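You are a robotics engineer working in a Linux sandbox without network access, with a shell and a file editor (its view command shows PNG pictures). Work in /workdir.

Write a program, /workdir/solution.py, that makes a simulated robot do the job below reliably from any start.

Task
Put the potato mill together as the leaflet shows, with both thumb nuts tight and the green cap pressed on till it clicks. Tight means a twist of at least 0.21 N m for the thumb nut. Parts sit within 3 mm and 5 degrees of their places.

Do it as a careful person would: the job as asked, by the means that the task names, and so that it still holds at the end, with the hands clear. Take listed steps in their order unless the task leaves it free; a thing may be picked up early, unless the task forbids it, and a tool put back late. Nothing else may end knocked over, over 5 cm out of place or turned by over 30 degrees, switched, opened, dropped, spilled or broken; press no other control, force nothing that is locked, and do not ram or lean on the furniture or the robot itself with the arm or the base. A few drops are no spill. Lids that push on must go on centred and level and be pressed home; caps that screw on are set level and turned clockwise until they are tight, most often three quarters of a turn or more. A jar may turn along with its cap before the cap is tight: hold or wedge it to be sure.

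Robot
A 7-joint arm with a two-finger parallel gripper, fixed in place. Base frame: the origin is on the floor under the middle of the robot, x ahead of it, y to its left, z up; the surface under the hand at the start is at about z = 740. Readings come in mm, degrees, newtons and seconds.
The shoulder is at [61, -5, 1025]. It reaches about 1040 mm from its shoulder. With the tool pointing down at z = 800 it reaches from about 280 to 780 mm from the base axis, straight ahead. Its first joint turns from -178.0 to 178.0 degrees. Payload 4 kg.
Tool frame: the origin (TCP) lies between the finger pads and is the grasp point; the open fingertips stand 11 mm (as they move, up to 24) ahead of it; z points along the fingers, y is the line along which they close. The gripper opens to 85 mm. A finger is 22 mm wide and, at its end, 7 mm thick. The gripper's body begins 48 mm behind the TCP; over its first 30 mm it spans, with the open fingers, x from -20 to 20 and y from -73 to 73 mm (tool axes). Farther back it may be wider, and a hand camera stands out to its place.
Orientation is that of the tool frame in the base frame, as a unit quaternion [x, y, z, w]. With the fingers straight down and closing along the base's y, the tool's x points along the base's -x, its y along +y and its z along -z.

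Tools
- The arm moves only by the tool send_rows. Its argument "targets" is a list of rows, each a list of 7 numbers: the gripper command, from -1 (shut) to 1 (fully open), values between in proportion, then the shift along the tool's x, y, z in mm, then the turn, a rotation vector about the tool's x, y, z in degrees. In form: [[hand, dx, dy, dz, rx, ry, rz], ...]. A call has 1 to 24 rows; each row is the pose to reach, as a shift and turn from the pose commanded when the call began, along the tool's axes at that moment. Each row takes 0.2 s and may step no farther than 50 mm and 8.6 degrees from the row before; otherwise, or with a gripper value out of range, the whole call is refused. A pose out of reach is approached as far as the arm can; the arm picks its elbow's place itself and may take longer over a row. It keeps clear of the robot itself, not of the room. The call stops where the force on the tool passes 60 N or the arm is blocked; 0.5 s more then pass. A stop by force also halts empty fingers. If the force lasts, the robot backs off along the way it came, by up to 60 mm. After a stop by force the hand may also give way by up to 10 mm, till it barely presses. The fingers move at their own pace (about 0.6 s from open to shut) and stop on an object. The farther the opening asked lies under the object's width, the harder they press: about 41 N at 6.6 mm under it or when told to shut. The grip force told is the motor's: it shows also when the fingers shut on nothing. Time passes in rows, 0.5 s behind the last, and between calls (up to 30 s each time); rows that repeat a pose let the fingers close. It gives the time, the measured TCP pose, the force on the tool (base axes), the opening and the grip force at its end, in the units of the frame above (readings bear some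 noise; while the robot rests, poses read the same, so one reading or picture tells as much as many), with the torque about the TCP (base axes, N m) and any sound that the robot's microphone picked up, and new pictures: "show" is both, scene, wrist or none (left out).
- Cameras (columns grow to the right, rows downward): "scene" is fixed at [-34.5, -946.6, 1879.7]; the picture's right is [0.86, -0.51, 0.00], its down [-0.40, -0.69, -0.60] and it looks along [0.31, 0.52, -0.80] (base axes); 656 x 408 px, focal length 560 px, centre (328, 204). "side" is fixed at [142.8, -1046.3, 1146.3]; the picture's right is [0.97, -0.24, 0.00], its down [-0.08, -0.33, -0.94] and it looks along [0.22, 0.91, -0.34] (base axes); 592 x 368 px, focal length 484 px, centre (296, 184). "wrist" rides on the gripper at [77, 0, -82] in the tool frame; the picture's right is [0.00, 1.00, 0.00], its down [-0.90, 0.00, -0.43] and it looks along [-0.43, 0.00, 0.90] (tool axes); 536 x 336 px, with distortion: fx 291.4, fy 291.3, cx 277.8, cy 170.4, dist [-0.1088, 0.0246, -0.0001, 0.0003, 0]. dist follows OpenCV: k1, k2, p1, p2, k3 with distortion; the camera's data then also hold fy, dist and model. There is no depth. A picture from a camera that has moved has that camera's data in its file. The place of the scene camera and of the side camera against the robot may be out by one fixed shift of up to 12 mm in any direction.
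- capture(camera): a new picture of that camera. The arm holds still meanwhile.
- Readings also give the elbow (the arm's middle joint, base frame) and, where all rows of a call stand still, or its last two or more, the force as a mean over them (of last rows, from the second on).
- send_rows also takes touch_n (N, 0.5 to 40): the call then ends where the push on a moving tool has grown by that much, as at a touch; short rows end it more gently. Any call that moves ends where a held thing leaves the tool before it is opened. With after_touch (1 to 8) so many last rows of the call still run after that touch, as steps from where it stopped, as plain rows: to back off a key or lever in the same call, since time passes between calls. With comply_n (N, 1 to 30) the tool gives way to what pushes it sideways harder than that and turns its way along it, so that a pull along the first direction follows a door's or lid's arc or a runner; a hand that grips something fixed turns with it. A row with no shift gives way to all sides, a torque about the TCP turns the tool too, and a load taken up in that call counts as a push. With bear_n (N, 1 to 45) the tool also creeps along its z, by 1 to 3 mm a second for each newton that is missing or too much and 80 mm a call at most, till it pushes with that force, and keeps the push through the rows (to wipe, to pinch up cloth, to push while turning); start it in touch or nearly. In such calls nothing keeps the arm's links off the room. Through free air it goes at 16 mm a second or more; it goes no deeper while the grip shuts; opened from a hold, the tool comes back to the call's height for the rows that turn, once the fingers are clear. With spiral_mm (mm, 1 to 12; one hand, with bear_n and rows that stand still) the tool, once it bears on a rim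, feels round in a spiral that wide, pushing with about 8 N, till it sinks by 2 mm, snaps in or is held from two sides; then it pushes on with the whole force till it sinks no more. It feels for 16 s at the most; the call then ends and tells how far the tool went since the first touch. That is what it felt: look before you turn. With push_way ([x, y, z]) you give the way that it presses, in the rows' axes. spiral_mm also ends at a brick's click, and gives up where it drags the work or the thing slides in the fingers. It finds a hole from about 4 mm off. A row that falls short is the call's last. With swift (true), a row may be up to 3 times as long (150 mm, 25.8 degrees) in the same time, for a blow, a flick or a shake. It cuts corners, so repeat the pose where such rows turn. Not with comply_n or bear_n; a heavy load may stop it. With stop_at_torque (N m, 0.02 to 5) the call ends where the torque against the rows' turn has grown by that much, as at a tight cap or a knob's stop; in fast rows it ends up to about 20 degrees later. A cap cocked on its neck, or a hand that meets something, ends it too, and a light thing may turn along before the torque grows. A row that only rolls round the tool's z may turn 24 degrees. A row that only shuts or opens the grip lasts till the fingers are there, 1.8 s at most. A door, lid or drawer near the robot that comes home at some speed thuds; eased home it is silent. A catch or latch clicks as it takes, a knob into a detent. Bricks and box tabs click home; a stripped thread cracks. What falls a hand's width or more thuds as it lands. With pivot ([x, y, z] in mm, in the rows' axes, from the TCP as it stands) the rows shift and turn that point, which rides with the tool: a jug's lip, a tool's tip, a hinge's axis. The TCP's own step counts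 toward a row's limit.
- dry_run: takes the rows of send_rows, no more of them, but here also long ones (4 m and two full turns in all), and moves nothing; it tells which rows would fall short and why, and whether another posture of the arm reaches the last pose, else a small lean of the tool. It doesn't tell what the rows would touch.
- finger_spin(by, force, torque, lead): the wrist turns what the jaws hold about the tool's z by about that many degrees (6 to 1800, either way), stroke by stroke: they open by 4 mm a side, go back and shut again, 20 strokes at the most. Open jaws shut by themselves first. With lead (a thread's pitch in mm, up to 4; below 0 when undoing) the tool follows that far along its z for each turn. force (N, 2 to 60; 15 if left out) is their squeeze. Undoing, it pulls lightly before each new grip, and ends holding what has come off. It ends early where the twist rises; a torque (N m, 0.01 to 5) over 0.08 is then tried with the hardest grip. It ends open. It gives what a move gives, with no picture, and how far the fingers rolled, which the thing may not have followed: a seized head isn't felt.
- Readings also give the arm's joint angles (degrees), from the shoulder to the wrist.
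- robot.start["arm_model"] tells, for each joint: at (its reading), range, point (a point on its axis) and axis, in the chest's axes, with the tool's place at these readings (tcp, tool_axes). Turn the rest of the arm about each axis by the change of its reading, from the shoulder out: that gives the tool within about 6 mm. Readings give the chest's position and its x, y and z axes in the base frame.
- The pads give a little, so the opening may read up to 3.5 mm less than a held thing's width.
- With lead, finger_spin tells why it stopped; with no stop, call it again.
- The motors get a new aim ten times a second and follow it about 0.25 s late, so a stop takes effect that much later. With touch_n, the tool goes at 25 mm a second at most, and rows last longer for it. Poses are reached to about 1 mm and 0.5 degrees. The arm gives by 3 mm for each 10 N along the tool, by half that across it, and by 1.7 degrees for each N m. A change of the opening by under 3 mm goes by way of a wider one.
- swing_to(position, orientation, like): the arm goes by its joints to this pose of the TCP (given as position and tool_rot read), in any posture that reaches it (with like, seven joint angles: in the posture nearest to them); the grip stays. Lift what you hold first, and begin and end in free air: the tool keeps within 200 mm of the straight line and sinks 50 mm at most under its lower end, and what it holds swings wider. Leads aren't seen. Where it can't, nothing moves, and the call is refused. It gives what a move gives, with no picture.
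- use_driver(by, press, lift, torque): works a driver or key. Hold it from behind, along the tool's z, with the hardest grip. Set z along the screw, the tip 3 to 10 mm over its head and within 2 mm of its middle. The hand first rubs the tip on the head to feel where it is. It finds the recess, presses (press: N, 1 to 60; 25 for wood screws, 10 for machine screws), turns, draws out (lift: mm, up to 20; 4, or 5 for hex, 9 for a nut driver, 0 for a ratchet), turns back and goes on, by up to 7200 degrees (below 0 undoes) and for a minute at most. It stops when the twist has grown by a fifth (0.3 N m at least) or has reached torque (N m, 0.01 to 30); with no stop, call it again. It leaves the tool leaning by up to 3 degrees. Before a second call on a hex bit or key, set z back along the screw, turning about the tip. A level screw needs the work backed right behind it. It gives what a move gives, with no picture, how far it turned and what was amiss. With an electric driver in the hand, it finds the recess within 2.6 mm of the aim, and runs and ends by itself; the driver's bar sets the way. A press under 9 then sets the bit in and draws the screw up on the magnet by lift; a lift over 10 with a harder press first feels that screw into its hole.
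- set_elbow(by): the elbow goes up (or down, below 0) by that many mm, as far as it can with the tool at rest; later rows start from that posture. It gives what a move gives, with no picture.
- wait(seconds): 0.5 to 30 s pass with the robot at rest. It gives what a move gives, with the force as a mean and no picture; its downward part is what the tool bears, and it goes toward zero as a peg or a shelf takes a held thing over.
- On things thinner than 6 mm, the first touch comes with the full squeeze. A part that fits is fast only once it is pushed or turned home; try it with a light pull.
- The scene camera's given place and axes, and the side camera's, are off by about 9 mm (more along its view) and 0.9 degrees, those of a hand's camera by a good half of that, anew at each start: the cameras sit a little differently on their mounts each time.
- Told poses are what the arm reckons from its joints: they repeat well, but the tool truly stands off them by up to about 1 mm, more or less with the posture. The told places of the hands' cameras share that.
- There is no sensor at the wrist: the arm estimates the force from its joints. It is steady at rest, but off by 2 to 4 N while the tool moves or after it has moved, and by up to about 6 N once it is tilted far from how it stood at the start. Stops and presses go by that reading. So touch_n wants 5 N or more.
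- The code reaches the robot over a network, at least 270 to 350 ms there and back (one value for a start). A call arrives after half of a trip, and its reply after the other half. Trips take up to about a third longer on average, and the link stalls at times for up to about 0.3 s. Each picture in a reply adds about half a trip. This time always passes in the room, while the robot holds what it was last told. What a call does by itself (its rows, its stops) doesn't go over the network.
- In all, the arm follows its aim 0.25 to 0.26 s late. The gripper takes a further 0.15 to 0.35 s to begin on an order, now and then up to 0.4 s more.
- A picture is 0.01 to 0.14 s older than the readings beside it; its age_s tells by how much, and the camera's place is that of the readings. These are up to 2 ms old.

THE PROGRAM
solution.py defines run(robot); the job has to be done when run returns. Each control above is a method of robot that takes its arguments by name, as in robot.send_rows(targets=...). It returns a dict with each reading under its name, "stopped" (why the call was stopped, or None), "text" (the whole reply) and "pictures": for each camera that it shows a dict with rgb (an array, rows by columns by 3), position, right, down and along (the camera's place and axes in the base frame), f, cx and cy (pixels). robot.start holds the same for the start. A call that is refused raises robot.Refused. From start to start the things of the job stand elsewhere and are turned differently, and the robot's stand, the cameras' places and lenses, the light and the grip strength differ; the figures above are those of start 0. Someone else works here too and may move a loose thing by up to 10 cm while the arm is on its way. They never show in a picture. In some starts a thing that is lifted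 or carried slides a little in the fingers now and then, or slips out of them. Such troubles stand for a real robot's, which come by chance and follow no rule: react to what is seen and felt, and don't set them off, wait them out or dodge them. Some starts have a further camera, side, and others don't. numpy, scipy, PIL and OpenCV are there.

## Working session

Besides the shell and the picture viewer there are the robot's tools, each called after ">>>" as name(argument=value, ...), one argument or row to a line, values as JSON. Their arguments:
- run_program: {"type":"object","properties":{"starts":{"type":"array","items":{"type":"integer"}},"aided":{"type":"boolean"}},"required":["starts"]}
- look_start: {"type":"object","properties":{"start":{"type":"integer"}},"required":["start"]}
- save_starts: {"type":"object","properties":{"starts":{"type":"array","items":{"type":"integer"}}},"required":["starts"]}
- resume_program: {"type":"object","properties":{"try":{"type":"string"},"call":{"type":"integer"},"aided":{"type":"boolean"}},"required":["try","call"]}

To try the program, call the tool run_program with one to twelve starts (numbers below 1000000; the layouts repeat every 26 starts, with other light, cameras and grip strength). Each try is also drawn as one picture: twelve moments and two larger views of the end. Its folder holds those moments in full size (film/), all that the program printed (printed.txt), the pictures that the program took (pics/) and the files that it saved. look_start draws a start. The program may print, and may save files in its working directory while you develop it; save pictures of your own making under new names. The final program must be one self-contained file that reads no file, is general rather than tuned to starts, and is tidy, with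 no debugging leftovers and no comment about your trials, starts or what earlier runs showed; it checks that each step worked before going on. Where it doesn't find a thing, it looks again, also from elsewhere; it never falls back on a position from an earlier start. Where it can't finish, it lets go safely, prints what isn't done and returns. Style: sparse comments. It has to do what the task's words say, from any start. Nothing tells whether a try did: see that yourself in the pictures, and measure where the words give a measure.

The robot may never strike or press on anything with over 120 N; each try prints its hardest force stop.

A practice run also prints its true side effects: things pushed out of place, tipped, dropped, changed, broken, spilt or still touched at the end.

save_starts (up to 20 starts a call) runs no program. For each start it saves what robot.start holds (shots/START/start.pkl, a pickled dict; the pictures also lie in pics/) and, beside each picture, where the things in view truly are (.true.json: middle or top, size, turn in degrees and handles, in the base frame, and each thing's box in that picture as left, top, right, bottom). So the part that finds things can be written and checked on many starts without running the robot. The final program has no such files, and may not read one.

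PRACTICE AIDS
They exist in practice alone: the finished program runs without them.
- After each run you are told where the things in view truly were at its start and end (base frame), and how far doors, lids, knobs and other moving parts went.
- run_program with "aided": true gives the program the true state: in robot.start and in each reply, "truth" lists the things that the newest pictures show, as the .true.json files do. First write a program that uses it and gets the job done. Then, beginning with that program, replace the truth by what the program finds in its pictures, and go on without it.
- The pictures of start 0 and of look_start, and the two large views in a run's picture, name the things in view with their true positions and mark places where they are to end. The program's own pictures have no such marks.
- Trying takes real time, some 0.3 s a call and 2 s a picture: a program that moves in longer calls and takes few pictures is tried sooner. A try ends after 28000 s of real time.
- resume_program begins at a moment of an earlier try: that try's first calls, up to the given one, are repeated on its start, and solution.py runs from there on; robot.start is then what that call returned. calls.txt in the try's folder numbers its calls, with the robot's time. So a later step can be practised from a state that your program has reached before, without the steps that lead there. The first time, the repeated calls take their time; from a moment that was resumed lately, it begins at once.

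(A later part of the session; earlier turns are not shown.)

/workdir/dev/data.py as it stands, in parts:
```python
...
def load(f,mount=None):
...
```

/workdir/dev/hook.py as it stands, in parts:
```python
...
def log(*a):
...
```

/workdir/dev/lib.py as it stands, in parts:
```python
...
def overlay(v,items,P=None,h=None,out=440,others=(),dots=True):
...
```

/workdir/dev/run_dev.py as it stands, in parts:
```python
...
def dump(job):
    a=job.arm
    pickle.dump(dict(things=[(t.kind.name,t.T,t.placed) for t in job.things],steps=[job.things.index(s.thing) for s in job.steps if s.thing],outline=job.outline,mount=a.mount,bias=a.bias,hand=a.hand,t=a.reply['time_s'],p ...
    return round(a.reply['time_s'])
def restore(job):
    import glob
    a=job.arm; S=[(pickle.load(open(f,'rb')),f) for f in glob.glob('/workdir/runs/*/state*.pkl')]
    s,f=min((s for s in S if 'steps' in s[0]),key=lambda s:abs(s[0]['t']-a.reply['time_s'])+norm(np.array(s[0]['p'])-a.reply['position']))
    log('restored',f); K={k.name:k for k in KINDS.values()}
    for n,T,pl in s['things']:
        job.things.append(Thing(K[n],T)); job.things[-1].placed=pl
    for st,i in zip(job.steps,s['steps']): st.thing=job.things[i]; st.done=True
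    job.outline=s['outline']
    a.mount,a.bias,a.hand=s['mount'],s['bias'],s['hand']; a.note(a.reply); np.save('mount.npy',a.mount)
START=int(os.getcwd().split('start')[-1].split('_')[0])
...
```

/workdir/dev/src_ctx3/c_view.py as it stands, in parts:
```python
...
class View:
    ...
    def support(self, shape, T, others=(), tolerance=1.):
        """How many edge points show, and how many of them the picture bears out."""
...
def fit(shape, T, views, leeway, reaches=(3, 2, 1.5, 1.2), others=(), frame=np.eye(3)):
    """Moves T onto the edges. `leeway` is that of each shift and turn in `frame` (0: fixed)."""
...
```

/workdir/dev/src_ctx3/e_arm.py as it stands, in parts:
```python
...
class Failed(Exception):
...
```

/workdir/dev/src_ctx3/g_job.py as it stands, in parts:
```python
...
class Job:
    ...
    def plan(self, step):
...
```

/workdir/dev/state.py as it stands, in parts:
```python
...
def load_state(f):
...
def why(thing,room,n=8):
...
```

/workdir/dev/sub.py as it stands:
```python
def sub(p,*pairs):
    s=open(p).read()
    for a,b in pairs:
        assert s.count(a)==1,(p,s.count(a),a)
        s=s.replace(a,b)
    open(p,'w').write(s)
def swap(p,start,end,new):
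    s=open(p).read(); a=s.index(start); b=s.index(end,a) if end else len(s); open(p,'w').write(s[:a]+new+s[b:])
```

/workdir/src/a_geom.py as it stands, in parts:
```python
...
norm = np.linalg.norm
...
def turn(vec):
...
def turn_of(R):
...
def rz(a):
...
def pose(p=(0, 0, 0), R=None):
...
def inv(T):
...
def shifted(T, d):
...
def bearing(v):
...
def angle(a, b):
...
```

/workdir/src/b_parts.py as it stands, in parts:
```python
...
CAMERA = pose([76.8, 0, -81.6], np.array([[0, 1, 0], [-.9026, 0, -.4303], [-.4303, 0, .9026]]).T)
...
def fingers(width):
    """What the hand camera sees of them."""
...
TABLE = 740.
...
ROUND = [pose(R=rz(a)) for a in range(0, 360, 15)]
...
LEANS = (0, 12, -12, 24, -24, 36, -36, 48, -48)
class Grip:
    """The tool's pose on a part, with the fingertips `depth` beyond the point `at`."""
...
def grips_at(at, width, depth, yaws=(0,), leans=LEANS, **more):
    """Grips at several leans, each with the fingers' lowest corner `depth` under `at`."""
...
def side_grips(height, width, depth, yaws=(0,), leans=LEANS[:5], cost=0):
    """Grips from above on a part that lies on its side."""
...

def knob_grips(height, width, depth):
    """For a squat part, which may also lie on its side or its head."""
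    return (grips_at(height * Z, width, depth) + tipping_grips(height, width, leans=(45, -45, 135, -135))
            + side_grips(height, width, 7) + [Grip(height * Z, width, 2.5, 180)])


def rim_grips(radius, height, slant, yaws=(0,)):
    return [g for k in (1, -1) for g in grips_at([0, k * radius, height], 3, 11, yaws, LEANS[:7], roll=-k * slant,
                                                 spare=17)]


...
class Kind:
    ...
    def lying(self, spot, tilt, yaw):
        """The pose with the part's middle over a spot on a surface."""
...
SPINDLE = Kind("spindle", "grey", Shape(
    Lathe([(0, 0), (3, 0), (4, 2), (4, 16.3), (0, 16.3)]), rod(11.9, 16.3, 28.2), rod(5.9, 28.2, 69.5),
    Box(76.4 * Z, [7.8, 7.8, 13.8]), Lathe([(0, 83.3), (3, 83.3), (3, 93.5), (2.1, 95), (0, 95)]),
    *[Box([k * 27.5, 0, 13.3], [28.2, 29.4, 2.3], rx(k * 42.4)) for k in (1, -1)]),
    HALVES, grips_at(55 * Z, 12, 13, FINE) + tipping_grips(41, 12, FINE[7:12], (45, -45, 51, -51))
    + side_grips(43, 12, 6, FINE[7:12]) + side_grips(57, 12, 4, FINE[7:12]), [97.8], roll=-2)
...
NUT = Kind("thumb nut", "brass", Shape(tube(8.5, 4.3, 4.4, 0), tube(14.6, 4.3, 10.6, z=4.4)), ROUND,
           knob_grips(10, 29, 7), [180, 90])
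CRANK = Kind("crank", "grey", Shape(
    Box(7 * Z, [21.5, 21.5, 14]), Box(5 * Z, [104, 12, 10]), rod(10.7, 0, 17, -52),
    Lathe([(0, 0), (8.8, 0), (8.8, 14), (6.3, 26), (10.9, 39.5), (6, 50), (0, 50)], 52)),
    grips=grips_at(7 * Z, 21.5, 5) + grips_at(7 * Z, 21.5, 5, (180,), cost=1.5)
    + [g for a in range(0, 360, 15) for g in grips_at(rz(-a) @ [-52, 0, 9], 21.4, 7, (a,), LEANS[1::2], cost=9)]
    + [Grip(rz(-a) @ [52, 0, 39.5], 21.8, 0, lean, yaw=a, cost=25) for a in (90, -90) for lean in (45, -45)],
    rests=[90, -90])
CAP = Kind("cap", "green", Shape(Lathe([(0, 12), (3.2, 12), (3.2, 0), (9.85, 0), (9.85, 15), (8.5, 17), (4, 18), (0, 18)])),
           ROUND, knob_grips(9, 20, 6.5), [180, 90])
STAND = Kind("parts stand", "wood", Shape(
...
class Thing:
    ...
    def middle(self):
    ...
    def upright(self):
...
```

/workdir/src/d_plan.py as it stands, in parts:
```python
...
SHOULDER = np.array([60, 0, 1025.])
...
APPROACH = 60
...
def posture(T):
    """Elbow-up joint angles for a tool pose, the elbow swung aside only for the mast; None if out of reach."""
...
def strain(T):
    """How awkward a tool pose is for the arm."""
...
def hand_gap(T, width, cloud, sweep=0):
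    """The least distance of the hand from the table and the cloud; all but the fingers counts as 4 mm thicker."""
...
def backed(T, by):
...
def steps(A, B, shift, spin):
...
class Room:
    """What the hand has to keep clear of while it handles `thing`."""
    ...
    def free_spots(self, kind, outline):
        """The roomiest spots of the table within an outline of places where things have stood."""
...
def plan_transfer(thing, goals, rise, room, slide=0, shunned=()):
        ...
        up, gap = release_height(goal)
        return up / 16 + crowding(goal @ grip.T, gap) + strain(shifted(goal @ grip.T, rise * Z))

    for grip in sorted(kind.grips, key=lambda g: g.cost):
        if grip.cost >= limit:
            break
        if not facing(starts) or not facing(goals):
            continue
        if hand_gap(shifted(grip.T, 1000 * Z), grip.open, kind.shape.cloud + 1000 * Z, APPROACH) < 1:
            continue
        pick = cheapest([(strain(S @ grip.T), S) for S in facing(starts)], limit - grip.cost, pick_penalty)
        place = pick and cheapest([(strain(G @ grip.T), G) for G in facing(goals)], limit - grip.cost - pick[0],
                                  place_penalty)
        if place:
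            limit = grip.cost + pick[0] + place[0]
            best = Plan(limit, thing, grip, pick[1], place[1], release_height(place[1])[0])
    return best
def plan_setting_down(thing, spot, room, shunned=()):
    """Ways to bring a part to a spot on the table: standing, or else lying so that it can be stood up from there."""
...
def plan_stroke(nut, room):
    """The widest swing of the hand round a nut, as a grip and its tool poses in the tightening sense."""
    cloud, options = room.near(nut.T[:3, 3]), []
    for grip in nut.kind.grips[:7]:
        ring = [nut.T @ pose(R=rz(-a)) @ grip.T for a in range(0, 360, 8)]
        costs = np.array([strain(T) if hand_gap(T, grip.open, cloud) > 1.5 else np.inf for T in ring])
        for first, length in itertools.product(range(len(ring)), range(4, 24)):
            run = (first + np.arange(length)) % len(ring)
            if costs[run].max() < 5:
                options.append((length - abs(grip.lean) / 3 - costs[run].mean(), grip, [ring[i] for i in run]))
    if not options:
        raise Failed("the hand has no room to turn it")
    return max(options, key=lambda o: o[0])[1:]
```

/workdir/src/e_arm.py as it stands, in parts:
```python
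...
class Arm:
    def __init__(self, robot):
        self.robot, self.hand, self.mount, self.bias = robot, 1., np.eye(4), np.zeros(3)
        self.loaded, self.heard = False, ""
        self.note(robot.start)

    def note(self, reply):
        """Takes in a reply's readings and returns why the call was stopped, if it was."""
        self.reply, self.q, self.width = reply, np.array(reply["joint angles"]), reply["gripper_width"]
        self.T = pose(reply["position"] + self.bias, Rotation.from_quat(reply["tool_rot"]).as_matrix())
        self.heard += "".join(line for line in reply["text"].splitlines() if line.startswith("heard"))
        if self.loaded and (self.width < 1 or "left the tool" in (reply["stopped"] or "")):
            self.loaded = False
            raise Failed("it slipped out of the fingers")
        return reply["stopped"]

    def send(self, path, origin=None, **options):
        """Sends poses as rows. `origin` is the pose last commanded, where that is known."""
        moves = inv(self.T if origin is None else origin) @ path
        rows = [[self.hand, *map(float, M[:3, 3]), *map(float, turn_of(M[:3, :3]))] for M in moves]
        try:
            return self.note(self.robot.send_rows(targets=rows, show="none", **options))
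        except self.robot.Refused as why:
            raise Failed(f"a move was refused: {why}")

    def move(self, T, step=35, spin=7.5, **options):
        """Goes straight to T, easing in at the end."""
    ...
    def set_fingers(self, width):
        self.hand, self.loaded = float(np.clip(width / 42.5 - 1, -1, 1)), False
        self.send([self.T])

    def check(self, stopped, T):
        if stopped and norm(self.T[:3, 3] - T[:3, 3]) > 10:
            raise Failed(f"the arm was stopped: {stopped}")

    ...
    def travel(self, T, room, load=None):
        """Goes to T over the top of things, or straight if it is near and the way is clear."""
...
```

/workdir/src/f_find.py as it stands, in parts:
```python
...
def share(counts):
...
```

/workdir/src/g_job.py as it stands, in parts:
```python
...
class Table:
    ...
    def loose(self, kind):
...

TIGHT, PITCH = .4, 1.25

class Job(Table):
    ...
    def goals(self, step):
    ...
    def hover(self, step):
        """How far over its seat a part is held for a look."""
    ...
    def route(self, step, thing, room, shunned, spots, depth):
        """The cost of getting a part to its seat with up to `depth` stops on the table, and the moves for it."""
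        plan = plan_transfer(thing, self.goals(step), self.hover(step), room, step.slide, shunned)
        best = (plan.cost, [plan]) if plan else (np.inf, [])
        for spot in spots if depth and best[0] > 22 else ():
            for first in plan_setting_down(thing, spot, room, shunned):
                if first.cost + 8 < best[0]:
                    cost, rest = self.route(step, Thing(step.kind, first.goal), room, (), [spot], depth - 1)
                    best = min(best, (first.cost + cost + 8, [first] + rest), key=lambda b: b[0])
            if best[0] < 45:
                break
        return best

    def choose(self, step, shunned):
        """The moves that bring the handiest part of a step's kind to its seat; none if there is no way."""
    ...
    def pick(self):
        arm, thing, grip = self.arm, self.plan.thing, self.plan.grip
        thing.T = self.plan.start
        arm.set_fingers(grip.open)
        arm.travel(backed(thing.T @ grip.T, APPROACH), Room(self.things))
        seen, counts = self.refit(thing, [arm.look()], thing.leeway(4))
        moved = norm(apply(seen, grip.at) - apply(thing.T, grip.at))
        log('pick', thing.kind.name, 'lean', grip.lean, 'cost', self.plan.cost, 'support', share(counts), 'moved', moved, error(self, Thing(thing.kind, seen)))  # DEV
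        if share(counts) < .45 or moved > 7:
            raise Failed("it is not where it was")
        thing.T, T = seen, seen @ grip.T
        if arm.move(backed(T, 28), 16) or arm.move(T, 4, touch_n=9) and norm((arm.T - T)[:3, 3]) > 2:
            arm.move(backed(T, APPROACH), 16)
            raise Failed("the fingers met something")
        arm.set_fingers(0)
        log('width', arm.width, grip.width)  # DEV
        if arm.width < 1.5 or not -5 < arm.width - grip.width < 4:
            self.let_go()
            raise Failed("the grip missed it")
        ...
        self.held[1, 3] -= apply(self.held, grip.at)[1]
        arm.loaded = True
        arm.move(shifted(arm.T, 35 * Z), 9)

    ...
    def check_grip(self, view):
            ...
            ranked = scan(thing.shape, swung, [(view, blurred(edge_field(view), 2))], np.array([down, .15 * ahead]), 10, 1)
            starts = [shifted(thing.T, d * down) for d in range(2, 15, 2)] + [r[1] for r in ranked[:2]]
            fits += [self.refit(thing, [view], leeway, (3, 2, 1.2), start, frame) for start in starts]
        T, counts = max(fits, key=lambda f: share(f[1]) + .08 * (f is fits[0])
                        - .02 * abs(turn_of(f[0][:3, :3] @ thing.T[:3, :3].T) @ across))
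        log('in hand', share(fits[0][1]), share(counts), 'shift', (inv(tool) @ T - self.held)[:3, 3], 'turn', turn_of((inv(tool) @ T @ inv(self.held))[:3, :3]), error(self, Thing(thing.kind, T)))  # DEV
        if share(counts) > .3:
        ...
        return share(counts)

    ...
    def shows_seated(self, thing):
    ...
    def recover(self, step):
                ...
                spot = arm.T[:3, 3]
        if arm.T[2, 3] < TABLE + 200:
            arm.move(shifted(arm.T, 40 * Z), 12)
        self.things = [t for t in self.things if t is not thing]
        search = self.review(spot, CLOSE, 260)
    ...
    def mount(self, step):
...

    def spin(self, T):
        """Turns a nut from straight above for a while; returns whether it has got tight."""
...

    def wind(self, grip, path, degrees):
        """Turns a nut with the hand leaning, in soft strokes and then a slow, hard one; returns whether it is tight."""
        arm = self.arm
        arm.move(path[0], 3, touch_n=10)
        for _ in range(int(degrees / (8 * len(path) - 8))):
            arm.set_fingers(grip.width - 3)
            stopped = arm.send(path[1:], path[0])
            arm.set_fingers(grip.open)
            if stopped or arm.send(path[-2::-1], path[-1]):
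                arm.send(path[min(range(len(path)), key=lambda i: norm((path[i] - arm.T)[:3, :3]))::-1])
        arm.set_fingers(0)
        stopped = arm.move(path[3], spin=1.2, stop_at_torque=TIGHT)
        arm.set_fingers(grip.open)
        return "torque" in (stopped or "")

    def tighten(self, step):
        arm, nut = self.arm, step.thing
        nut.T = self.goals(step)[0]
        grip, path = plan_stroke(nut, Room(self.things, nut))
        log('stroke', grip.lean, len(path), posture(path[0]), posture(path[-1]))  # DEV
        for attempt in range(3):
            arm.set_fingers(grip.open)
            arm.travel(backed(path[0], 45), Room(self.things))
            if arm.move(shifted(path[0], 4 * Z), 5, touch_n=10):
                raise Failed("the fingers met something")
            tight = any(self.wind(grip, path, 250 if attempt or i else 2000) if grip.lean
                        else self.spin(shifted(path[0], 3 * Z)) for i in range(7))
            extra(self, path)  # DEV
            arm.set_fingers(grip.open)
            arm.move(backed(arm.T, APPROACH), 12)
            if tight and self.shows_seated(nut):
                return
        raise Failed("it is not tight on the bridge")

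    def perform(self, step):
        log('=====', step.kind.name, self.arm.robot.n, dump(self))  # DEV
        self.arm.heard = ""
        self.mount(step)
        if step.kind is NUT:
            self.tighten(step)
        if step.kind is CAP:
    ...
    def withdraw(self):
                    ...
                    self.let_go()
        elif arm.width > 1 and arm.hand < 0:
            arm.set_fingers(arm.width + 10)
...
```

```bash
cd /workdir && export OMP_NUM_THREADS=1 OPENBLAS_NUM_THREADS=1 && awk '/===== spindle/{f=1} f' runs/013_start2/log.txt | grep -n -B1 'in hand' | grep capture | head -4; cat dev/handtest.py; cat dev/inhand.py; grep -v '^  #' runs/013_start10/log.txt | awk '/===== spindle/{f=1} f' | cut -c1-200 | head -14
```

```text
17-  #152 capture wrist
39-  #170 capture wrist
44-  #173 capture wrist
52-  #178 capture wrist
from data import *
import re,types
def log(*a): pass
def error(*a): return ''
def view(run,n):
    v=load(f'/workdir/runs/{run}/p{n:04d}.pkl',np.load(f'/workdir/runs/{run}/mount.npy')); v.tool=shifted(v.tool,(v.told@inv(CAMERA))[:3,3]-v.tool[:3,3]); v.blockers=[(fingers(v.width),v.tool)]; return v
K={k.name:k for k in KINDS.values()}; rng=np.random.default_rng(0); res=collections.defaultdict(list)
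for run in sys.argv[1:]:
    txt=open(f'/workdir/runs/{run}/log.txt').read(); L=txt.split('\n')
    bias=np.mean([eval(m) for m in re.findall(r'\nmate .*TRUE-est (\[.*?\])',txt)],0)
    for l in L:
        m=re.match(r'  #(\d+) capture',l)
        if m: cap=int(m[1])
        if l.startswith('pick'): k=K[l.split(' lean')[0][5:]]; first=True
        if l.startswith('in hand') and first:
            first=False; v=view(run,cap); tr=min((t for t in v.truth if KINDS.get(t['name']) is k),key=lambda t:norm(t['centre']-v.tool[:3,3]))
            if 10<tr['tilt']<170 or k is CRANK: continue
            T0=pose(tr['centre']-bias-k.height/2*Z,rz(tr['yaw'])); y=v.tool[:3,1]; down=-unit(Z-(Z@y)*y); o=[]
            for slide in (0,4,9):
                job=Job.__new__(Job); N=shifted(T0,-slide*down+rng.normal(0,.3,3)-.5*y); t=Thing(k,N); job.things=[t]; job.arm=types.SimpleNamespace(T=v.tool); job.held=inv(v.tool)@N
                job.plan=Plan(0,t,types.SimpleNamespace(at=apply(inv(N),apply(v.tool,12*Z))),0,0,0)
                s=job.check_grip(v); e=(t.T-T0)[:3,3]; a=angle(t.T[:3,2],Z); res[k.name,slide].append([s,norm(e[:2]),abs(e[2]),a])
                if norm(e[:2])>2 or abs(e[2])>2.5 or a>2.5 or s<.4: print(run,cap,k.name,slide,round(s,2),e.round(1),round(a,1))
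for n in K:
    if (n,0) in res: print(n,len(res[n,0]),*[f'| min s {np.min(res[n,d],0)[0]:.2f} mean {np.mean(res[n,d],0).round(2)}' for d in (0,4,9)])
# true displacement of held parts in the tool frame between pick picture and later pictures
from data import *
import re
for run in sys.argv[1:]:
    L=open(f'/workdir/runs/{run}/log.txt').read().split('\n'); cap=None; base=None
    for l in L:
        m=re.match(r'  #(\d+) capture',l)
        if m: cap=int(m[1])
        if l.startswith('pick'): name=l.split(' lean')[0][5:]; lean=l.split('lean ')[1].split()[0]; e0=np.array(eval(re.search(r'TRUE-est (\[.*?\])',l)[1])); first=True
        if l.startswith('in hand') and first and 'TRUE' in l:
            first=False; sh=np.array(eval(re.search(r'shift (\[.*?\])',l)[1])); tu=np.array(eval(re.search(r'turn (\[.*?\])',l)[1])); e=np.array(eval(re.search(r'TRUE-est (\[.*?\])',l)[1]))
            print(run[4:],cap,name,lean[:5],l.split()[2:4],'shift',sh.round(1),'turn',tu.round(1),'err',(e-e0).round(1),l.split('tilt')[1])
===== spindle 203 431
plan [('spindle', -114, 22), ('spindle', -51, 13), ('spindle', 0, 0)] 0
pick spindle lean -114 cost 22.2 support 0.8 moved 0.96 TRUE-est [-1.4, 1.8, -0.2] c [319, 423, 749] yaw -71.0/109 tilt 97/97.8
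width 11.6 12
in hand 0.71 0.71 shift [0.08, -0.0, 0.07] turn [0.25, 0.26, -0.75] TRUE-est [-0.7, 1.4, 0.5] c [-64, 523, 784] yaw 15.0/-165 tilt 97/98.1
plan [('spindle', -51, 14), ('spindle', -12, 2)] 0
pick spindle lean -51 cost 14.31 support 0.71 moved 1.44 TRUE-est [-1.5, 2.3, -0.2] c [-66, 523, 749] yaw 14.0/-167 tilt 97/97.8
width 12.0 12
in hand 0.64 0.64 shift [-0.38, -0.74, 0.3] turn [0.65, 0.04, -0.76] TRUE-est [-1.7, 0.6, 0.6] c [-66, 613, 823] yaw -77.0/105 tilt 2/0.7
plan [('spindle', 0, 1)] 0
pick spindle lean 0.0 cost 0.83 support 0.76 moved 2.13 TRUE-est [-0.5, 1.0, 0.5] c [-67, 613, 788] yaw -77.0/-77 tilt 0/0.0
width 11.6 12
in hand 0.87 0.87 shift [0.09, 0.31, -0.57] turn [0.26, 0.11, -0.29] TRUE-est [-1.7, 1.3, -0.0] c [191, 484, 941] yaw -166.0/-166 tilt 1/0.5
mate [169, 142] [-0.15, 0.1, 0.0] [0.0, -0.0, 0.0] TRUE-est [-0.7, 0.9, -0.4] c [191, 483, 831] yaw 46.0/-76 tilt 0/0.1
```

```bash
cd /workdir/dev && export OMP_NUM_THREADS=1 OPENBLAS_NUM_THREADS=1 && cat > t3.py <<'E'
from data import *
def view(run,n):
    v=load(f'/workdir/runs/{run}/p{n:04d}.pkl',np.load(f'/workdir/runs/{run}/mount.npy')); v.tool=shifted(v.tool,(v.told@inv(CAMERA))[:3,3]-v.tool[:3,3]); v.blockers=[(fingers(v.width),v.tool)]; return v
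if __name__=='__main__':
  ims=[]
  for n in (170,173):
    v=view('013_start2',n); tr=[t for t in v.truth if 'spindle' in t['name']][0]; print(tr, v.tool.round(2))
    y=v.tool[:3,1]; c=np.array(tr['centre'])-[2,-1.3,0]
    for a in (0,7,-7):
        R=turn(a*y)@rz(tr['yaw']); T=pose(c-R@[0,0,47.5],R)
        T2=fit(SPINDLE.shape,T,[v],[2,2,2,1,1,1],(3,2,1.2)); print(a,share(v.support(SPINDLE.shape,T2)),angle(T2[:3,2],Z),(T2-T)[:3,3].round(1))
        ims.append(overlay(v,[(SPINDLE.shape,T2)],c,70,400))
  cv2.imwrite('/tmp/a.png',np.vstack([np.hstack(ims[:3]),np.hstack(ims[3:])]))
E
python t3.py
```

```text
{'name': 'paddle spindle', 'centre': [568.0, 456.0, 940.0], 'size': [84.0, 24.0, 95.0], 'yaw': 83.0, 'tilt': 7, 'foot_top_z': [891.0, 990.0]} [[-6.3000e-01 -5.0000e-02  7.7000e-01  5.4443e+02]
 [-2.0000e-02  1.0000e+00  4.0000e-02  4.5599e+02]
 [-7.8000e-01  1.0000e-02 -6.3000e-01  9.5097e+02]
 [ 0.0000e+00  0.0000e+00  0.0000e+00  1.0000e+00]]
0 0.6061185468451242 1.1795814117367458 [0.5 0.3 0.3]
7 0.5370370370370371 6.173074553738991 [ 2.8  0.6 -0.2]
-7 0.7362428842504743 7.564767251484824 [0.2 0.2 0.2]
{'name': 'paddle spindle', 'centre': [566.0, 457.0, 899.0], 'size': [84.0, 24.0, 95.0], 'yaw': 83.0, 'tilt': 7, 'foot_top_z': [850.0, 949.0]} [[-6.3000e-01 -5.0000e-02  7.8000e-01  5.4260e+02]
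 [-3.0000e-02  1.0000e+00  4.0000e-02  4.5727e+02]
 [-7.8000e-01  0.0000e+00 -6.3000e-01  9.1003e+02]
 [ 0.0000e+00  0.0000e+00  0.0000e+00  1.0000e+00]]
0 0.715370018975332 2.445827273299731 [ 3.7  0.5 -0.1]
7 0.5377532228360957 5.7597911493966105 [ 3.6  0.8 -0.4]
-7 0.8019047619047619 7.821248974600459 [0.2 0.1 0.3]
```

View /tmp/a.png

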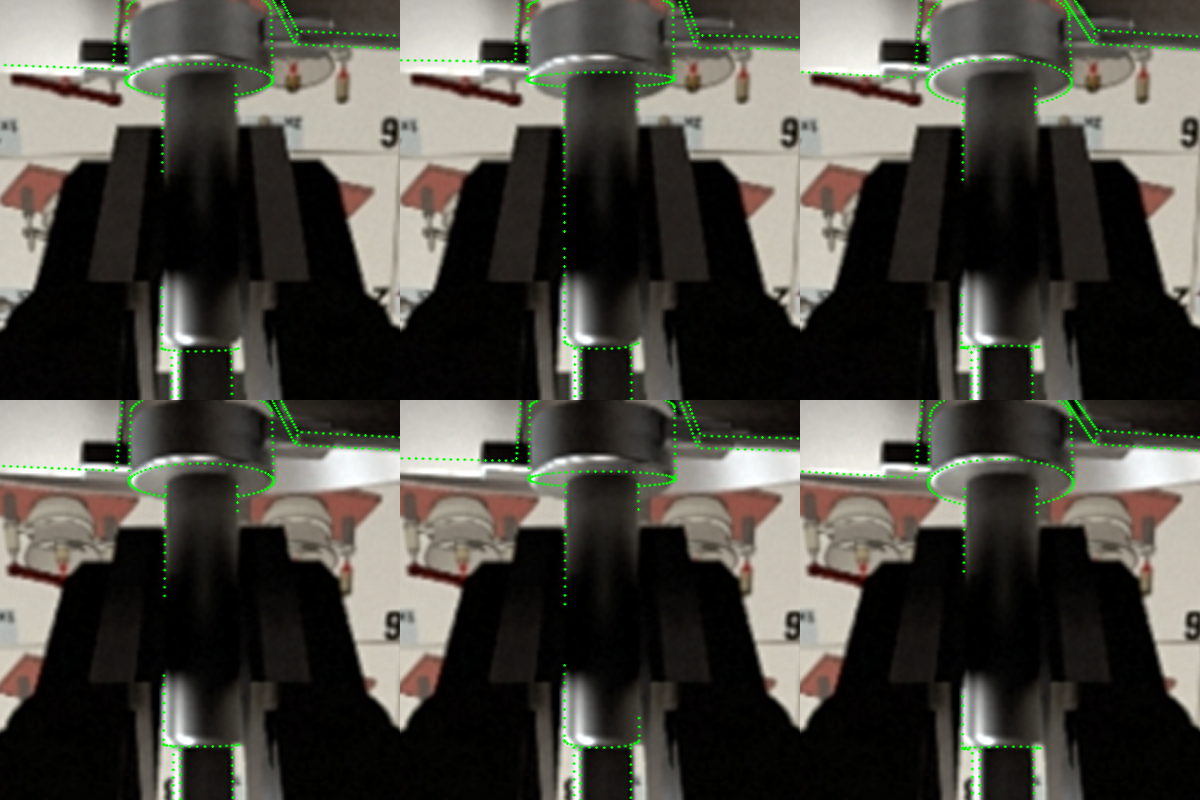

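```bash
cd /workdir && python - <<'E'
import glob,re,pickle
N={'sieve disc':'sieve','black sleeve':'black','cream sleeve':'cream','bridge':'bridge','brass collar':'collar','bowl':'bowl','spindle':'spindle','hopper':'hopper','thumb nut':'nut'}
for f in sorted(glob.glob('runs/01[0-3]_start*/log.txt')):
    L=open(f).read().split('\n'); d=f[:-8]
    for i,l in enumerate(L):
        if 'left the tool' in l and l.startswith('  #'):
            j=max(k for k in range(i) if L[k].startswith('pick')); name=L[j].split(' lean')[0][5:]
            n=int(l.split()[0][1:]); P=[p for p in sorted(glob.glob(d+'/p*.pkl')) if int(p[-8:-4])>n][:3]; out=set()
            for p in P:
                for t in pickle.load(open(p,'rb'))['truth'] or []:
                    if N[name] in t['name']: out.add((tuple(int(x) for x in t['centre']),t['tilt']))
            print(d[5:],name,'lean',L[j].split('lean ')[1].split()[0],'from',re.search(r' c (\[.*?\])',L[j])[1],re.search(r'tilt (\d+)',L[j])[1],'stop',re.search(r' p (\[.*?\])',l)[1],'->',sorted(out))
E
```

```text
011_start0 sieve disc lean 0.0 from [246.0, -359.0, 749.0] 0 stop [245.2, -358.5, 970.4] -> [((245, -360, 749), 0)]
011_start0 thumb nut lean 0.0 from [432.0, -72.0, 905.0] 0 stop [433.4, -73.3, 956.3] -> [((429, -72, 905), 0), ((448, -259, 897), 0)]
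011_start0 thumb nut lean 0.0 from [429.0, -72.0, 905.0] 0 stop [430.1, -72.4, 957.8] -> [((427, -72, 905), 0), ((448, -259, 897), 0)]
012_start12 black sleeve lean 0.0 from [346, -103, 770] 0 stop [590.6, -141.0, 985.5] -> [((425, -137, 788), 0), ((607, -122, 767), 90)]
012_start13 black sleeve lean 0.0 from [288, 566, 780] 0 stop [185.0, 563.0, 985.1] -> [((177, 697, 770), 0), ((271, 568, 780), 0)]
012_start13 thumb nut lean 0.0 from [436, 442, 747] 0 stop [207.4, 585.0, 918.9] -> [((-10, 565, 931), 1), ((188, 581, 897), 0), ((512, 576, 747), 0)]
012_start16 bridge lean 0.0 from [61, 418, 746] 0 stop [19.8, 414.1, 944.0] -> [((45, 417, 746), 0)]
012_start23 brass collar lean -12.0 from [392, 272, 752] 0 stop [50.2, 483.9, 972.4] -> [((314, 444, 752), 0)]
013_start12 bowl lean 0.0 from [331, 207, 766] 0 stop [373.2, 164.0, 925.1] -> [((385, 160, 766), 0)]
013_start17 black sleeve lean 12.0 from [435, 506, 770] 0 stop [229.0, 529.4, 953.1] -> [((236, 533, 792), 4), ((464, 724, 770), 0)]
013_start2 spindle lean -114 from [382, 263, 749] 97 stop [383.5, 275.6, 807.8] -> [((390, 257, 749), 97)]
013_start2 spindle lean -51 from [390, 257, 749] 97 stop [388.5, 242.0, 803.0] -> [((391, 252, 749), 97)]
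013_start4 cream sleeve lean -45 from [469, 252, 767] 90 stop [485.3, 222.4, 820.1] -> [((342, 391, 852), 0), ((466, 251, 767), 90)]
013_start4 brass collar lean -12.0 from [162, 487, 752] 0 stop [198.9, 470.7, 943.1] -> [((387, 419, 769), 90)]
013_start7 black sleeve lean 0.0 from [689, 131, 780] 0 stop [688.6, 131.3, 1006.5] -> [((688, 130, 780), 0), ((800, 233, 770), 0)]
013_start7 hopper lean 0.0 from [374, 606, 766] 0 stop [383.5, 535.3, 1003.5] -> [((380, 503, 766), 0)]
```

```bash
cd /workdir && cp -r src src_013 && python - <<'E'
import sys; sys.path.insert(0,'dev')
from sub import *
sub('src/e_arm.py',
('''        self.loaded, self.heard = False, ""
''','''        self.loaded, self.gripped, self.heard = False, 0, ""
'''),
('''        if self.loaded and (self.width < 1 or "left the tool" in (reply["stopped"] or "")):''',
 '''        if self.loaded and (self.width < max(1, self.gripped - 6) or "left the tool" in (reply["stopped"] or "")):'''),
('''    def send(self, path, origin=None, **options):
        """Sends poses as rows. `origin` is the pose last commanded, where that is known."""
        moves = inv(self.T if origin is None else origin) @ path
        rows = [[self.hand, *map(float, M[:3, 3]), *map(float, turn_of(M[:3, :3]))] for M in moves]
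''','''    def send(self, path, origin=None, widths=None, **options):
        """Sends poses as rows. `origin` is the pose last commanded, where that is known."""
        moves = inv(self.T if origin is None else origin) @ path
        rows = [np.r_[np.clip(width / 42.5 - 1, -1, 1), M[:3, 3], turn_of(M[:3, :3])].round(4).tolist()
                for M, width in zip(moves, widths or itertools.repeat(self.asked))]
'''),
('''self.robot, self.hand, self.mount, self.bias = robot, 1., np.eye(4), np.zeros(3)''','''self.robot, self.asked, self.mount, self.bias = robot, 85, np.eye(4), np.zeros(3)'''),
('''        self.hand, self.loaded = float(np.clip(width / 42.5 - 1, -1, 1)), False
''','''        self.asked, self.loaded = width, False
'''),
('''    def check(self, stopped, T):''','''    def twist(self, point):
        """The torque on the tool about the upright through a point."""
        return (self.reply["wrist_torque"] + np.cross(self.T[:3, 3] - point, self.reply["force"]) / 1000)[2]

    def check(self, stopped, T):'''))
sub('src/d_plan.py',
('''        for first, length in itertools.product(range(len(ring)), range(4, 24)):
            run = (first + np.arange(length)) % len(ring)
            if costs[run].max() < 5:
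                options.append((length - abs(grip.lean) / 3 - costs[run].mean(), grip, [ring[i] for i in run]))
''','''        stride = 1 if grip.lean else 2
        for first, length in itertools.product(range(len(ring)), range(3, 12)):
            run = (first + np.arange(stride * length + 1)) % len(ring)
            if costs[run].max() < 5:
                options.append((len(run) - abs(grip.lean) / 4 - costs[run].mean(), grip, [ring[i] for i in run[::stride]]))
'''))
swap('src/g_job.py','    def spin(self, T):','    def perform(self, step):','''    def wind(self, grip, path, degrees):
        """Runs a nut down by strokes along the path, in a soft grip that slips once it is home."""
        arm = self.arm
        for _ in range(int(degrees / norm(turn_of(path[0][:3, :3].T @ path[-1][:3, :3]))) + 1):
            stopped = arm.send(path + path[::-1], path[0], [grip.width - 3] * len(path) + [grip.open] * len(path))
            if stopped:
                arm.set_fingers(grip.open)
                arm.send(path[min(range(len(path)), key=lambda i: norm((path[i] - arm.T)[:3, :3]))::-1])

    def wrench(self, nut, grip, start):
        """Turns a nut on slowly in the hardest grip; returns whether it took the twist that makes it tight."""
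        arm, centre = self.arm, nut.T[:3, 3]
        arm.set_fingers(0)
        path = [nut.T @ pose(R=rz(-a)) @ inv(nut.T) @ start for a in np.arange(1, 21) * 1.2]
        stopped, twist = arm.send(path, start, stop_at_torque=TIGHT), arm.twist(centre)
        log('wrench', stopped, twist, arm.reply['gripper_force'], turn_of(arm.T[:3, :3] @ start[:3, :3].T)[2])  # DEV
        arm.set_fingers(grip.open)
        twist -= arm.twist(centre)
        log('held twist', twist)  # DEV
        arm.move(start)
        return "torque" in (stopped or "") or twist > .75 * TIGHT

    def tighten(self, step):
        arm, nut = self.arm, step.thing
        nut.T = self.goals(step)[0]
        grip, path = plan_stroke(nut, Room(self.things, nut))
        log('stroke', grip.lean, len(path), posture(path[0]), posture(path[-1]))  # DEV
        for attempt in range(4):
            arm.set_fingers(grip.open)
            arm.travel(backed(path[0], 45), Room(self.things))
            if arm.move(shifted(path[0], 5 * Z), 5, touch_n=10):
                raise Failed("the fingers met something")
            arm.move(path[0], 2, touch_n=10)
            for degrees in (300 if attempt else RUN_DOWN, 300, 600):
                self.wind(grip, path, degrees)
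                tight = self.wrench(nut, grip, path[0]) and self.wrench(nut, grip, path[0])
                if tight:
                    break
            arm.move(backed(arm.T, APPROACH), 12)
            if self.shows_seated(nut) and tight:
                return
        raise Failed("it is not tight on the bridge")

''')
sub('src/g_job.py',
('TIGHT, PITCH = .4, 1.25','TIGHT, RUN_DOWN = .4, 2200'),
('''        arm.loaded = True
''','''        arm.loaded, arm.gripped = True, arm.width
'''),
('''        if arm.T[2, 3] < TABLE + 200:
            arm.move(shifted(arm.T, 40 * Z), 12)
''','''        if step and self.held is not None and norm((arm.T @ self.held - self.plan.goal)[:2, 3]) < 15:
            arm.set_fingers(self.plan.grip.open)
            arm.move(shifted(arm.T, (self.hover(step) - (arm.T @ self.held - self.plan.goal)[2, 3]) * Z), 8)
'''),
('''        elif arm.width > 1 and arm.hand < 0:''','''        elif arm.width > arm.asked + 1:'''),
('''            starts = [shifted(thing.T, d * down) for d in range(2, 15, 2)] + [r[1] for r in ranked[:2]]
''','''            starts = [shifted(thing.T, d * down) for d in range(2, 15, 2)] + [r[1] for r in ranked[:2]]
            starts += [shifted(T, -6 * down) for T in swung[4:13] if thing.kind is SPINDLE]
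'''),
('''        T, counts = max(fits, key=lambda f: share(f[1]) + .08 * (f is fits[0])
                        - .02 * abs(turn_of(f[0][:3, :3] @ thing.T[:3, :3].T) @ across))
''','''        doubt = .004 if thing.kind is SPINDLE else .02
        T, counts = max(fits, key=lambda f: share(f[1]) + .08 * (f is fits[0])
                        - doubt * abs(turn_of(f[0][:3, :3] @ thing.T[:3, :3].T) @ across))
'''),
('''        best = (plan.cost, [plan]) if plan else (np.inf, [])
''','''        best = (plan.cost + 25 * (thing.kind is SPINDLE and not thing.upright()), [plan]) if plan else (np.inf, [])
'''),
('''Thing(step.kind, first.goal), room, (), [spot], depth - 1)''','''Thing(step.kind, first.goal), room, shunned, [spot], depth - 1)'''),
)
swap('src/b_parts.py','def knob_grips','def rim_grips','''def knob_grips(height, width, depth, top):
    """For a squat part, which may also lie on its side or its head; the slanted ones just clear the table each way."""
    grips = grips_at(height * Z, width, depth) + side_grips(height, width, 7) + [Grip(height * Z, width, 2.5, 180)]
    for lean in (36, 45, 54, 126, 135, 144):
        sin, cos = np.sin(np.radians(lean)), abs(np.cos(np.radians(lean)))
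        reach = (width / 2 - 1.8 - 11 * cos) / sin
        up = 1.8 + 11 * sin + reach * cos
        grips += [Grip((up if lean < 90 else top - up) * Z, width, reach, k * lean, cost=2) for k in (1, -1)]
    return grips


''')
sub('src/b_parts.py',('knob_grips(10, 29, 7)','knob_grips(10, 29, 7, 15)'),('knob_grips(9, 20, 6.5)','knob_grips(9, 20, 6.5, 18)'))
s=open('dev/run_dev.py').read().replace('hand=a.hand','hand=a.asked').replace("a.mount,a.bias,a.hand=","a.mount,a.bias,a.asked=")
open('dev/run_dev.py','w').write(s)
E
cat dev/lay.py | head -12; cd dev; cat > t4.py <<'E'
from state import *
import time
job=load_state(sorted(glob.glob('/workdir/runs/013_start24/state*.pkl'))[10])
print([(t.kind.name,t.placed) for t in job.things if not t.placed])
for kind,idx in ((NUT,10),(CAP,13),(CRANK,12)):
  step=job.steps[idx]
  for tilt in kind.rests[1:]:
    for yaw in (0,70):
      keep=list(job.things); t=job.loose(kind)[0]; job.things=[x for x in job.things if x.kind is not kind]; n=Thing(kind,kind.lying(t.middle()*[1,1,0]+TABLE*Z,tilt,yaw)); job.things.append(n)
      t0=time.time(); m=job.choose(step,[]); print(kind.name,tilt,yaw,[(round(p.grip.lean),round(p.cost)) for p in m],round(time.time()-t0,1))
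      if not m: why(n,Room(job.things,n),4)
      job.things=keep
E
export OMP_NUM_THREADS=1 OPENBLAS_NUM_THREADS=1; python t4.py
```

```text
import sys,time; sys.path.insert(0,'dev')
from lib import *
from s2 import truth
exec(open('/workdir/dev/world.py').read())
def log(*a): pass
def layout(s):
    T=truth(s)+(truth(s+26) if s<14 else [])
    for f in sorted(glob.glob(f'/workdir/runs/008_start{s}/p*.pkl')+glob.glob(f'/workdir/runs/012_start{s}/p00[0-2]*.pkl')): T+=pickle.load(open(f,'rb'))['truth'] or []
    W=things_of(T); base=[t for t in W if t.kind is BASE][0]
    if not any(t.kind is LEAFLET for t in W):
        ahead=s in (0,2,4,7,11,12); d=X if ahead else Y
        m=max((t.cloud()@d).max() for t in W if abs((t.middle()-base.middle())@np.cross(Z,d))<240)
[('base', False), ('leaflet', False), ('parts stand', False), ('cap', False), ('thumb nut', False), ('thumb nut', False), ('crank', False)]
thumb nut 180 0 [] 2.6
336 reachable 174
   30.0 0.1 True True 180 43 89 0
   30.0 0.2 True True 180 43 88 -15
   30.0 0.4 True True 180 43 87 -30
   30.0 0.8 True True 180 43 88 -45
thumb nut 180 70 [] 2.2
336 reachable 170
   30.0 0.0 True True 180 43 88 25
   30.0 0.0 True True 180 43 89 10
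   30.0 0.1 True True 180 43 88 -5
   30.0 0.3 True True 180 43 87 -20
thumb nut 90 0 [(-48, 33)] 2.7
thumb nut 90 70 [(78, 18), (48, 16)] 1.9
cap 180 0 [] 2.2
336 reachable 142
   30.0 3.3 True True 180 34 50 0
   30.0 3.2 True True 180 34 59 -105
   30.0 2.3 True True 180 34 53 -120
   30.0 1.6 True True 180 34 53 -135
cap 180 70 [] 2.1
336 reachable 136
   30.0 0.9 True True 180 34 50 55
   30.0 1.3 True True 180 34 38 40
   30.0 1.9 True True 180 34 42 25
   30.0 2.7 True True 180 34 48 10
cap 90 0 [(-36, 14)] 0.1
cap 90 70 [(-54, 15)] 0.3
crank 90 0 [] 1.7
16 reachable 2
   16.8 8.7 False True -45 28.799999999999997 126 90
   15.5 8.6 False True -45 35.8 125 90
crank 90 70 [] 2.1
16 reachable 16
   20.3 0.5 True True 48 28.4 116 -20
   19.4 0.5 True True 48 35.4 115 -20
   -2.2 0.6 True True 45 28.799999999999997 156 -20
   -2.2 3.7 True True -45 28.799999999999997 156 160
crank -90 0 [] 1.9
16 reachable 4
   -7.1 0.1 False True 48 35.4 0 90
   -7.1 0.1 False True 48 28.4 0 90
   -9 0.2 True True 48 35.4 0 77
   -9 0.2 True True 48 28.4 0 77
crank -90 70 [] 2.9
16 reachable 16
   -2.0 4.5 True True -45 35.8 0 -20
   -3.1 4.4 True True -45 28.799999999999997 0 -20
   -9 2.5 True True 36 35.4 0 140
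   -9 2.8 True True 48 35.4 0 147
```

```bash
cd /workdir/dev; cat > t5.py <<'E'
from state import *
job=load_state(sorted(glob.glob('/workdir/runs/013_start24/state*.pkl'))[10])
kind=NUT; step=job.steps[10]
t=job.loose(kind)[0]; job.things=[x for x in job.things if x.kind is not kind]; n=Thing(kind,kind.lying(t.middle()*[1,1,0]+TABLE*Z,180,0)); job.things.append(n)
room=Room(job.things,n); spots=room.free_spots(kind,job.outline); print(spots)
for sp in spots:
    P=list(plan_setting_down(n,sp,room)); print([(round(p.grip.lean),round(p.cost),round(angle(p.goal[:3,2],Z))) for p in P])
for g in kind.grips:
    if abs(g.lean) in (126,135,144) and g.open>40:
        a=kind.lying(np.array([500,0,TABLE]),180,0); b=[kind.lying(np.array([500,0,TABLE]),90,0)@S for S in ROUND]; b=min(b,key=lambda B:(B@g.T)[2,2])
        print(g.lean,hand_gap(a@g.T,g.open,np.zeros((1,3)),60),hand_gap(b@g.T,g.open,np.zeros((1,3)),60),(a@g.T)[2,:3].round(2),(b@g.T)[2,:3].round(2))
E
export OMP_NUM_THREADS=1 OPENBLAS_NUM_THREADS=1; python t5.py
```

```text
[array([-214.08958798,  413.67011727,  740.        ]), array([-124.08958798,  473.67011727,  740.        ]), array([475.91041202, 293.67011727, 740.        ])]
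[]
[]
[]
126 -9 30.0 [-0.81  0.   -0.59] [ 0.59  0.   -0.81]
-126 30.0 30.0 [ 0.81  0.   -0.59] [-0.59 -0.   -0.81]
135 30.0 30.0 [-0.71  0.   -0.71] [ 0.71  0.   -0.71]
-135 30.0 30.0 [ 0.71  0.   -0.71] [-0.71 -0.   -0.71]
144 30.0 30.0 [-0.59  0.   -0.81] [ 0.81  0.   -0.59]
-144 30.0 -9 [ 0.59  0.   -0.81] [-0.81 -0.   -0.59]
```

```bash
cd /workdir/dev; cat >> t5.py <<'E'
sp=spots[2]
for g in kind.grips:
    if abs(g.lean) in (126,135,144) and g.open>40:
        print(g.lean,g.cost,'self',hand_gap(shifted(g.T,1000*Z),g.open,kind.shape.cloud+1000*Z,APPROACH),min(strain(n.T@S@g.T) for S in ROUND),
          [round(min(strain(kind.lying(sp,90,bearing(SHOULDER-sp)+90+y)@S@g.T) for S in ROUND if (kind.lying(sp,90,0)@S@g.T)[2,2]<-.55),1) for y in (0,50,-50,100,-100,180)])
E
export OMP_NUM_THREADS=1 OPENBLAS_NUM_THREADS=1; python t5.py | tail -6
```

```text
126 6.5 self -9 0.9253011826302676 [inf, inf, inf, np.float64(1.3), np.float64(1.3), np.float64(6.0)]
-126 6.5 self -9 3.9436211476171152 [np.float64(0.0), np.float64(0.2), np.float64(0.2), np.float64(0.8), np.float64(0.8), np.float64(10.6)]
135 5.75 self -9 0.6116159332694298 [inf, inf, inf, np.float64(2.2), np.float64(2.2), np.float64(6.0)]
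-135 5.75 self -9 3.623844033190574 [inf, np.float64(0.3), np.float64(0.3), np.float64(0.9), np.float64(0.9), inf]
144 5.0 self -9 0.43617764151615995 [inf, inf, inf, np.float64(3.8), np.float64(3.8), np.float64(6.1)]
-144 5.0 self -9 3.3483524495378334 [inf, np.float64(0.5), np.float64(0.5), np.float64(1.1), np.float64(1.1), inf]
```

```bash
cd /workdir && python - <<'E'
import sys; sys.path.insert(0,'dev')
from sub import *
sub('src/d_plan.py',('hand_gap(shifted(grip.T, 1000 * Z), grip.open, kind.shape.cloud + 1000 * Z, APPROACH)','hand_gap(shifted(grip.T, 2000 * Z), grip.open, kind.shape.cloud + 2000 * Z, APPROACH)'))
sub('src/b_parts.py',('''    + [Grip(rz(-a) @ [52, 0, 39.5], 21.8, 0, lean, yaw=a, cost=25) for a in (90, -90) for lean in (45, -45)],
''','''    + [Grip(rz(-a) @ [52, 0, 39.5], 21.8, 0, lean, yaw=a, cost=22) for a in (90, -90) for lean in (38, -38, 52, -52)]
    + [g for roll in (90, -90) for g in grips_at(7 * Z, 14, 7, (0, 180), LEANS[:5], roll=roll, cost=2)],
'''))
E
cd dev; export OMP_NUM_THREADS=1 OPENBLAS_NUM_THREADS=1; python t4.py
```

```text
[('base', False), ('leaflet', False), ('parts stand', False), ('cap', False), ('thumb nut', False), ('thumb nut', False), ('crank', False)]
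thumb nut 180 0 [(-135, 14), (-48, 27)] 4.7
thumb nut 180 70 [(-135, 15), (-48, 27)] 4.4
thumb nut 90 0 [(-48, 33)] 2.2
thumb nut 90 70 [(78, 18), (48, 16)] 2.0
cap 180 0 [(-135, 12), (-54, 30)] 7.6
cap 180 70 [(-135, 12), (-54, 30)] 7.8
cap 90 0 [(-36, 14)] 0.1
cap 90 70 [(-54, 15)] 0.4
crank 90 0 [(52, 47)] 2.1
crank 90 70 [(0, 17), (-38, 34)] 1.4
crank -90 0 [(0, 2), (-52, 57)] 1.3
crank -90 70 [(0, 2), (-52, 57)] 1.4
```

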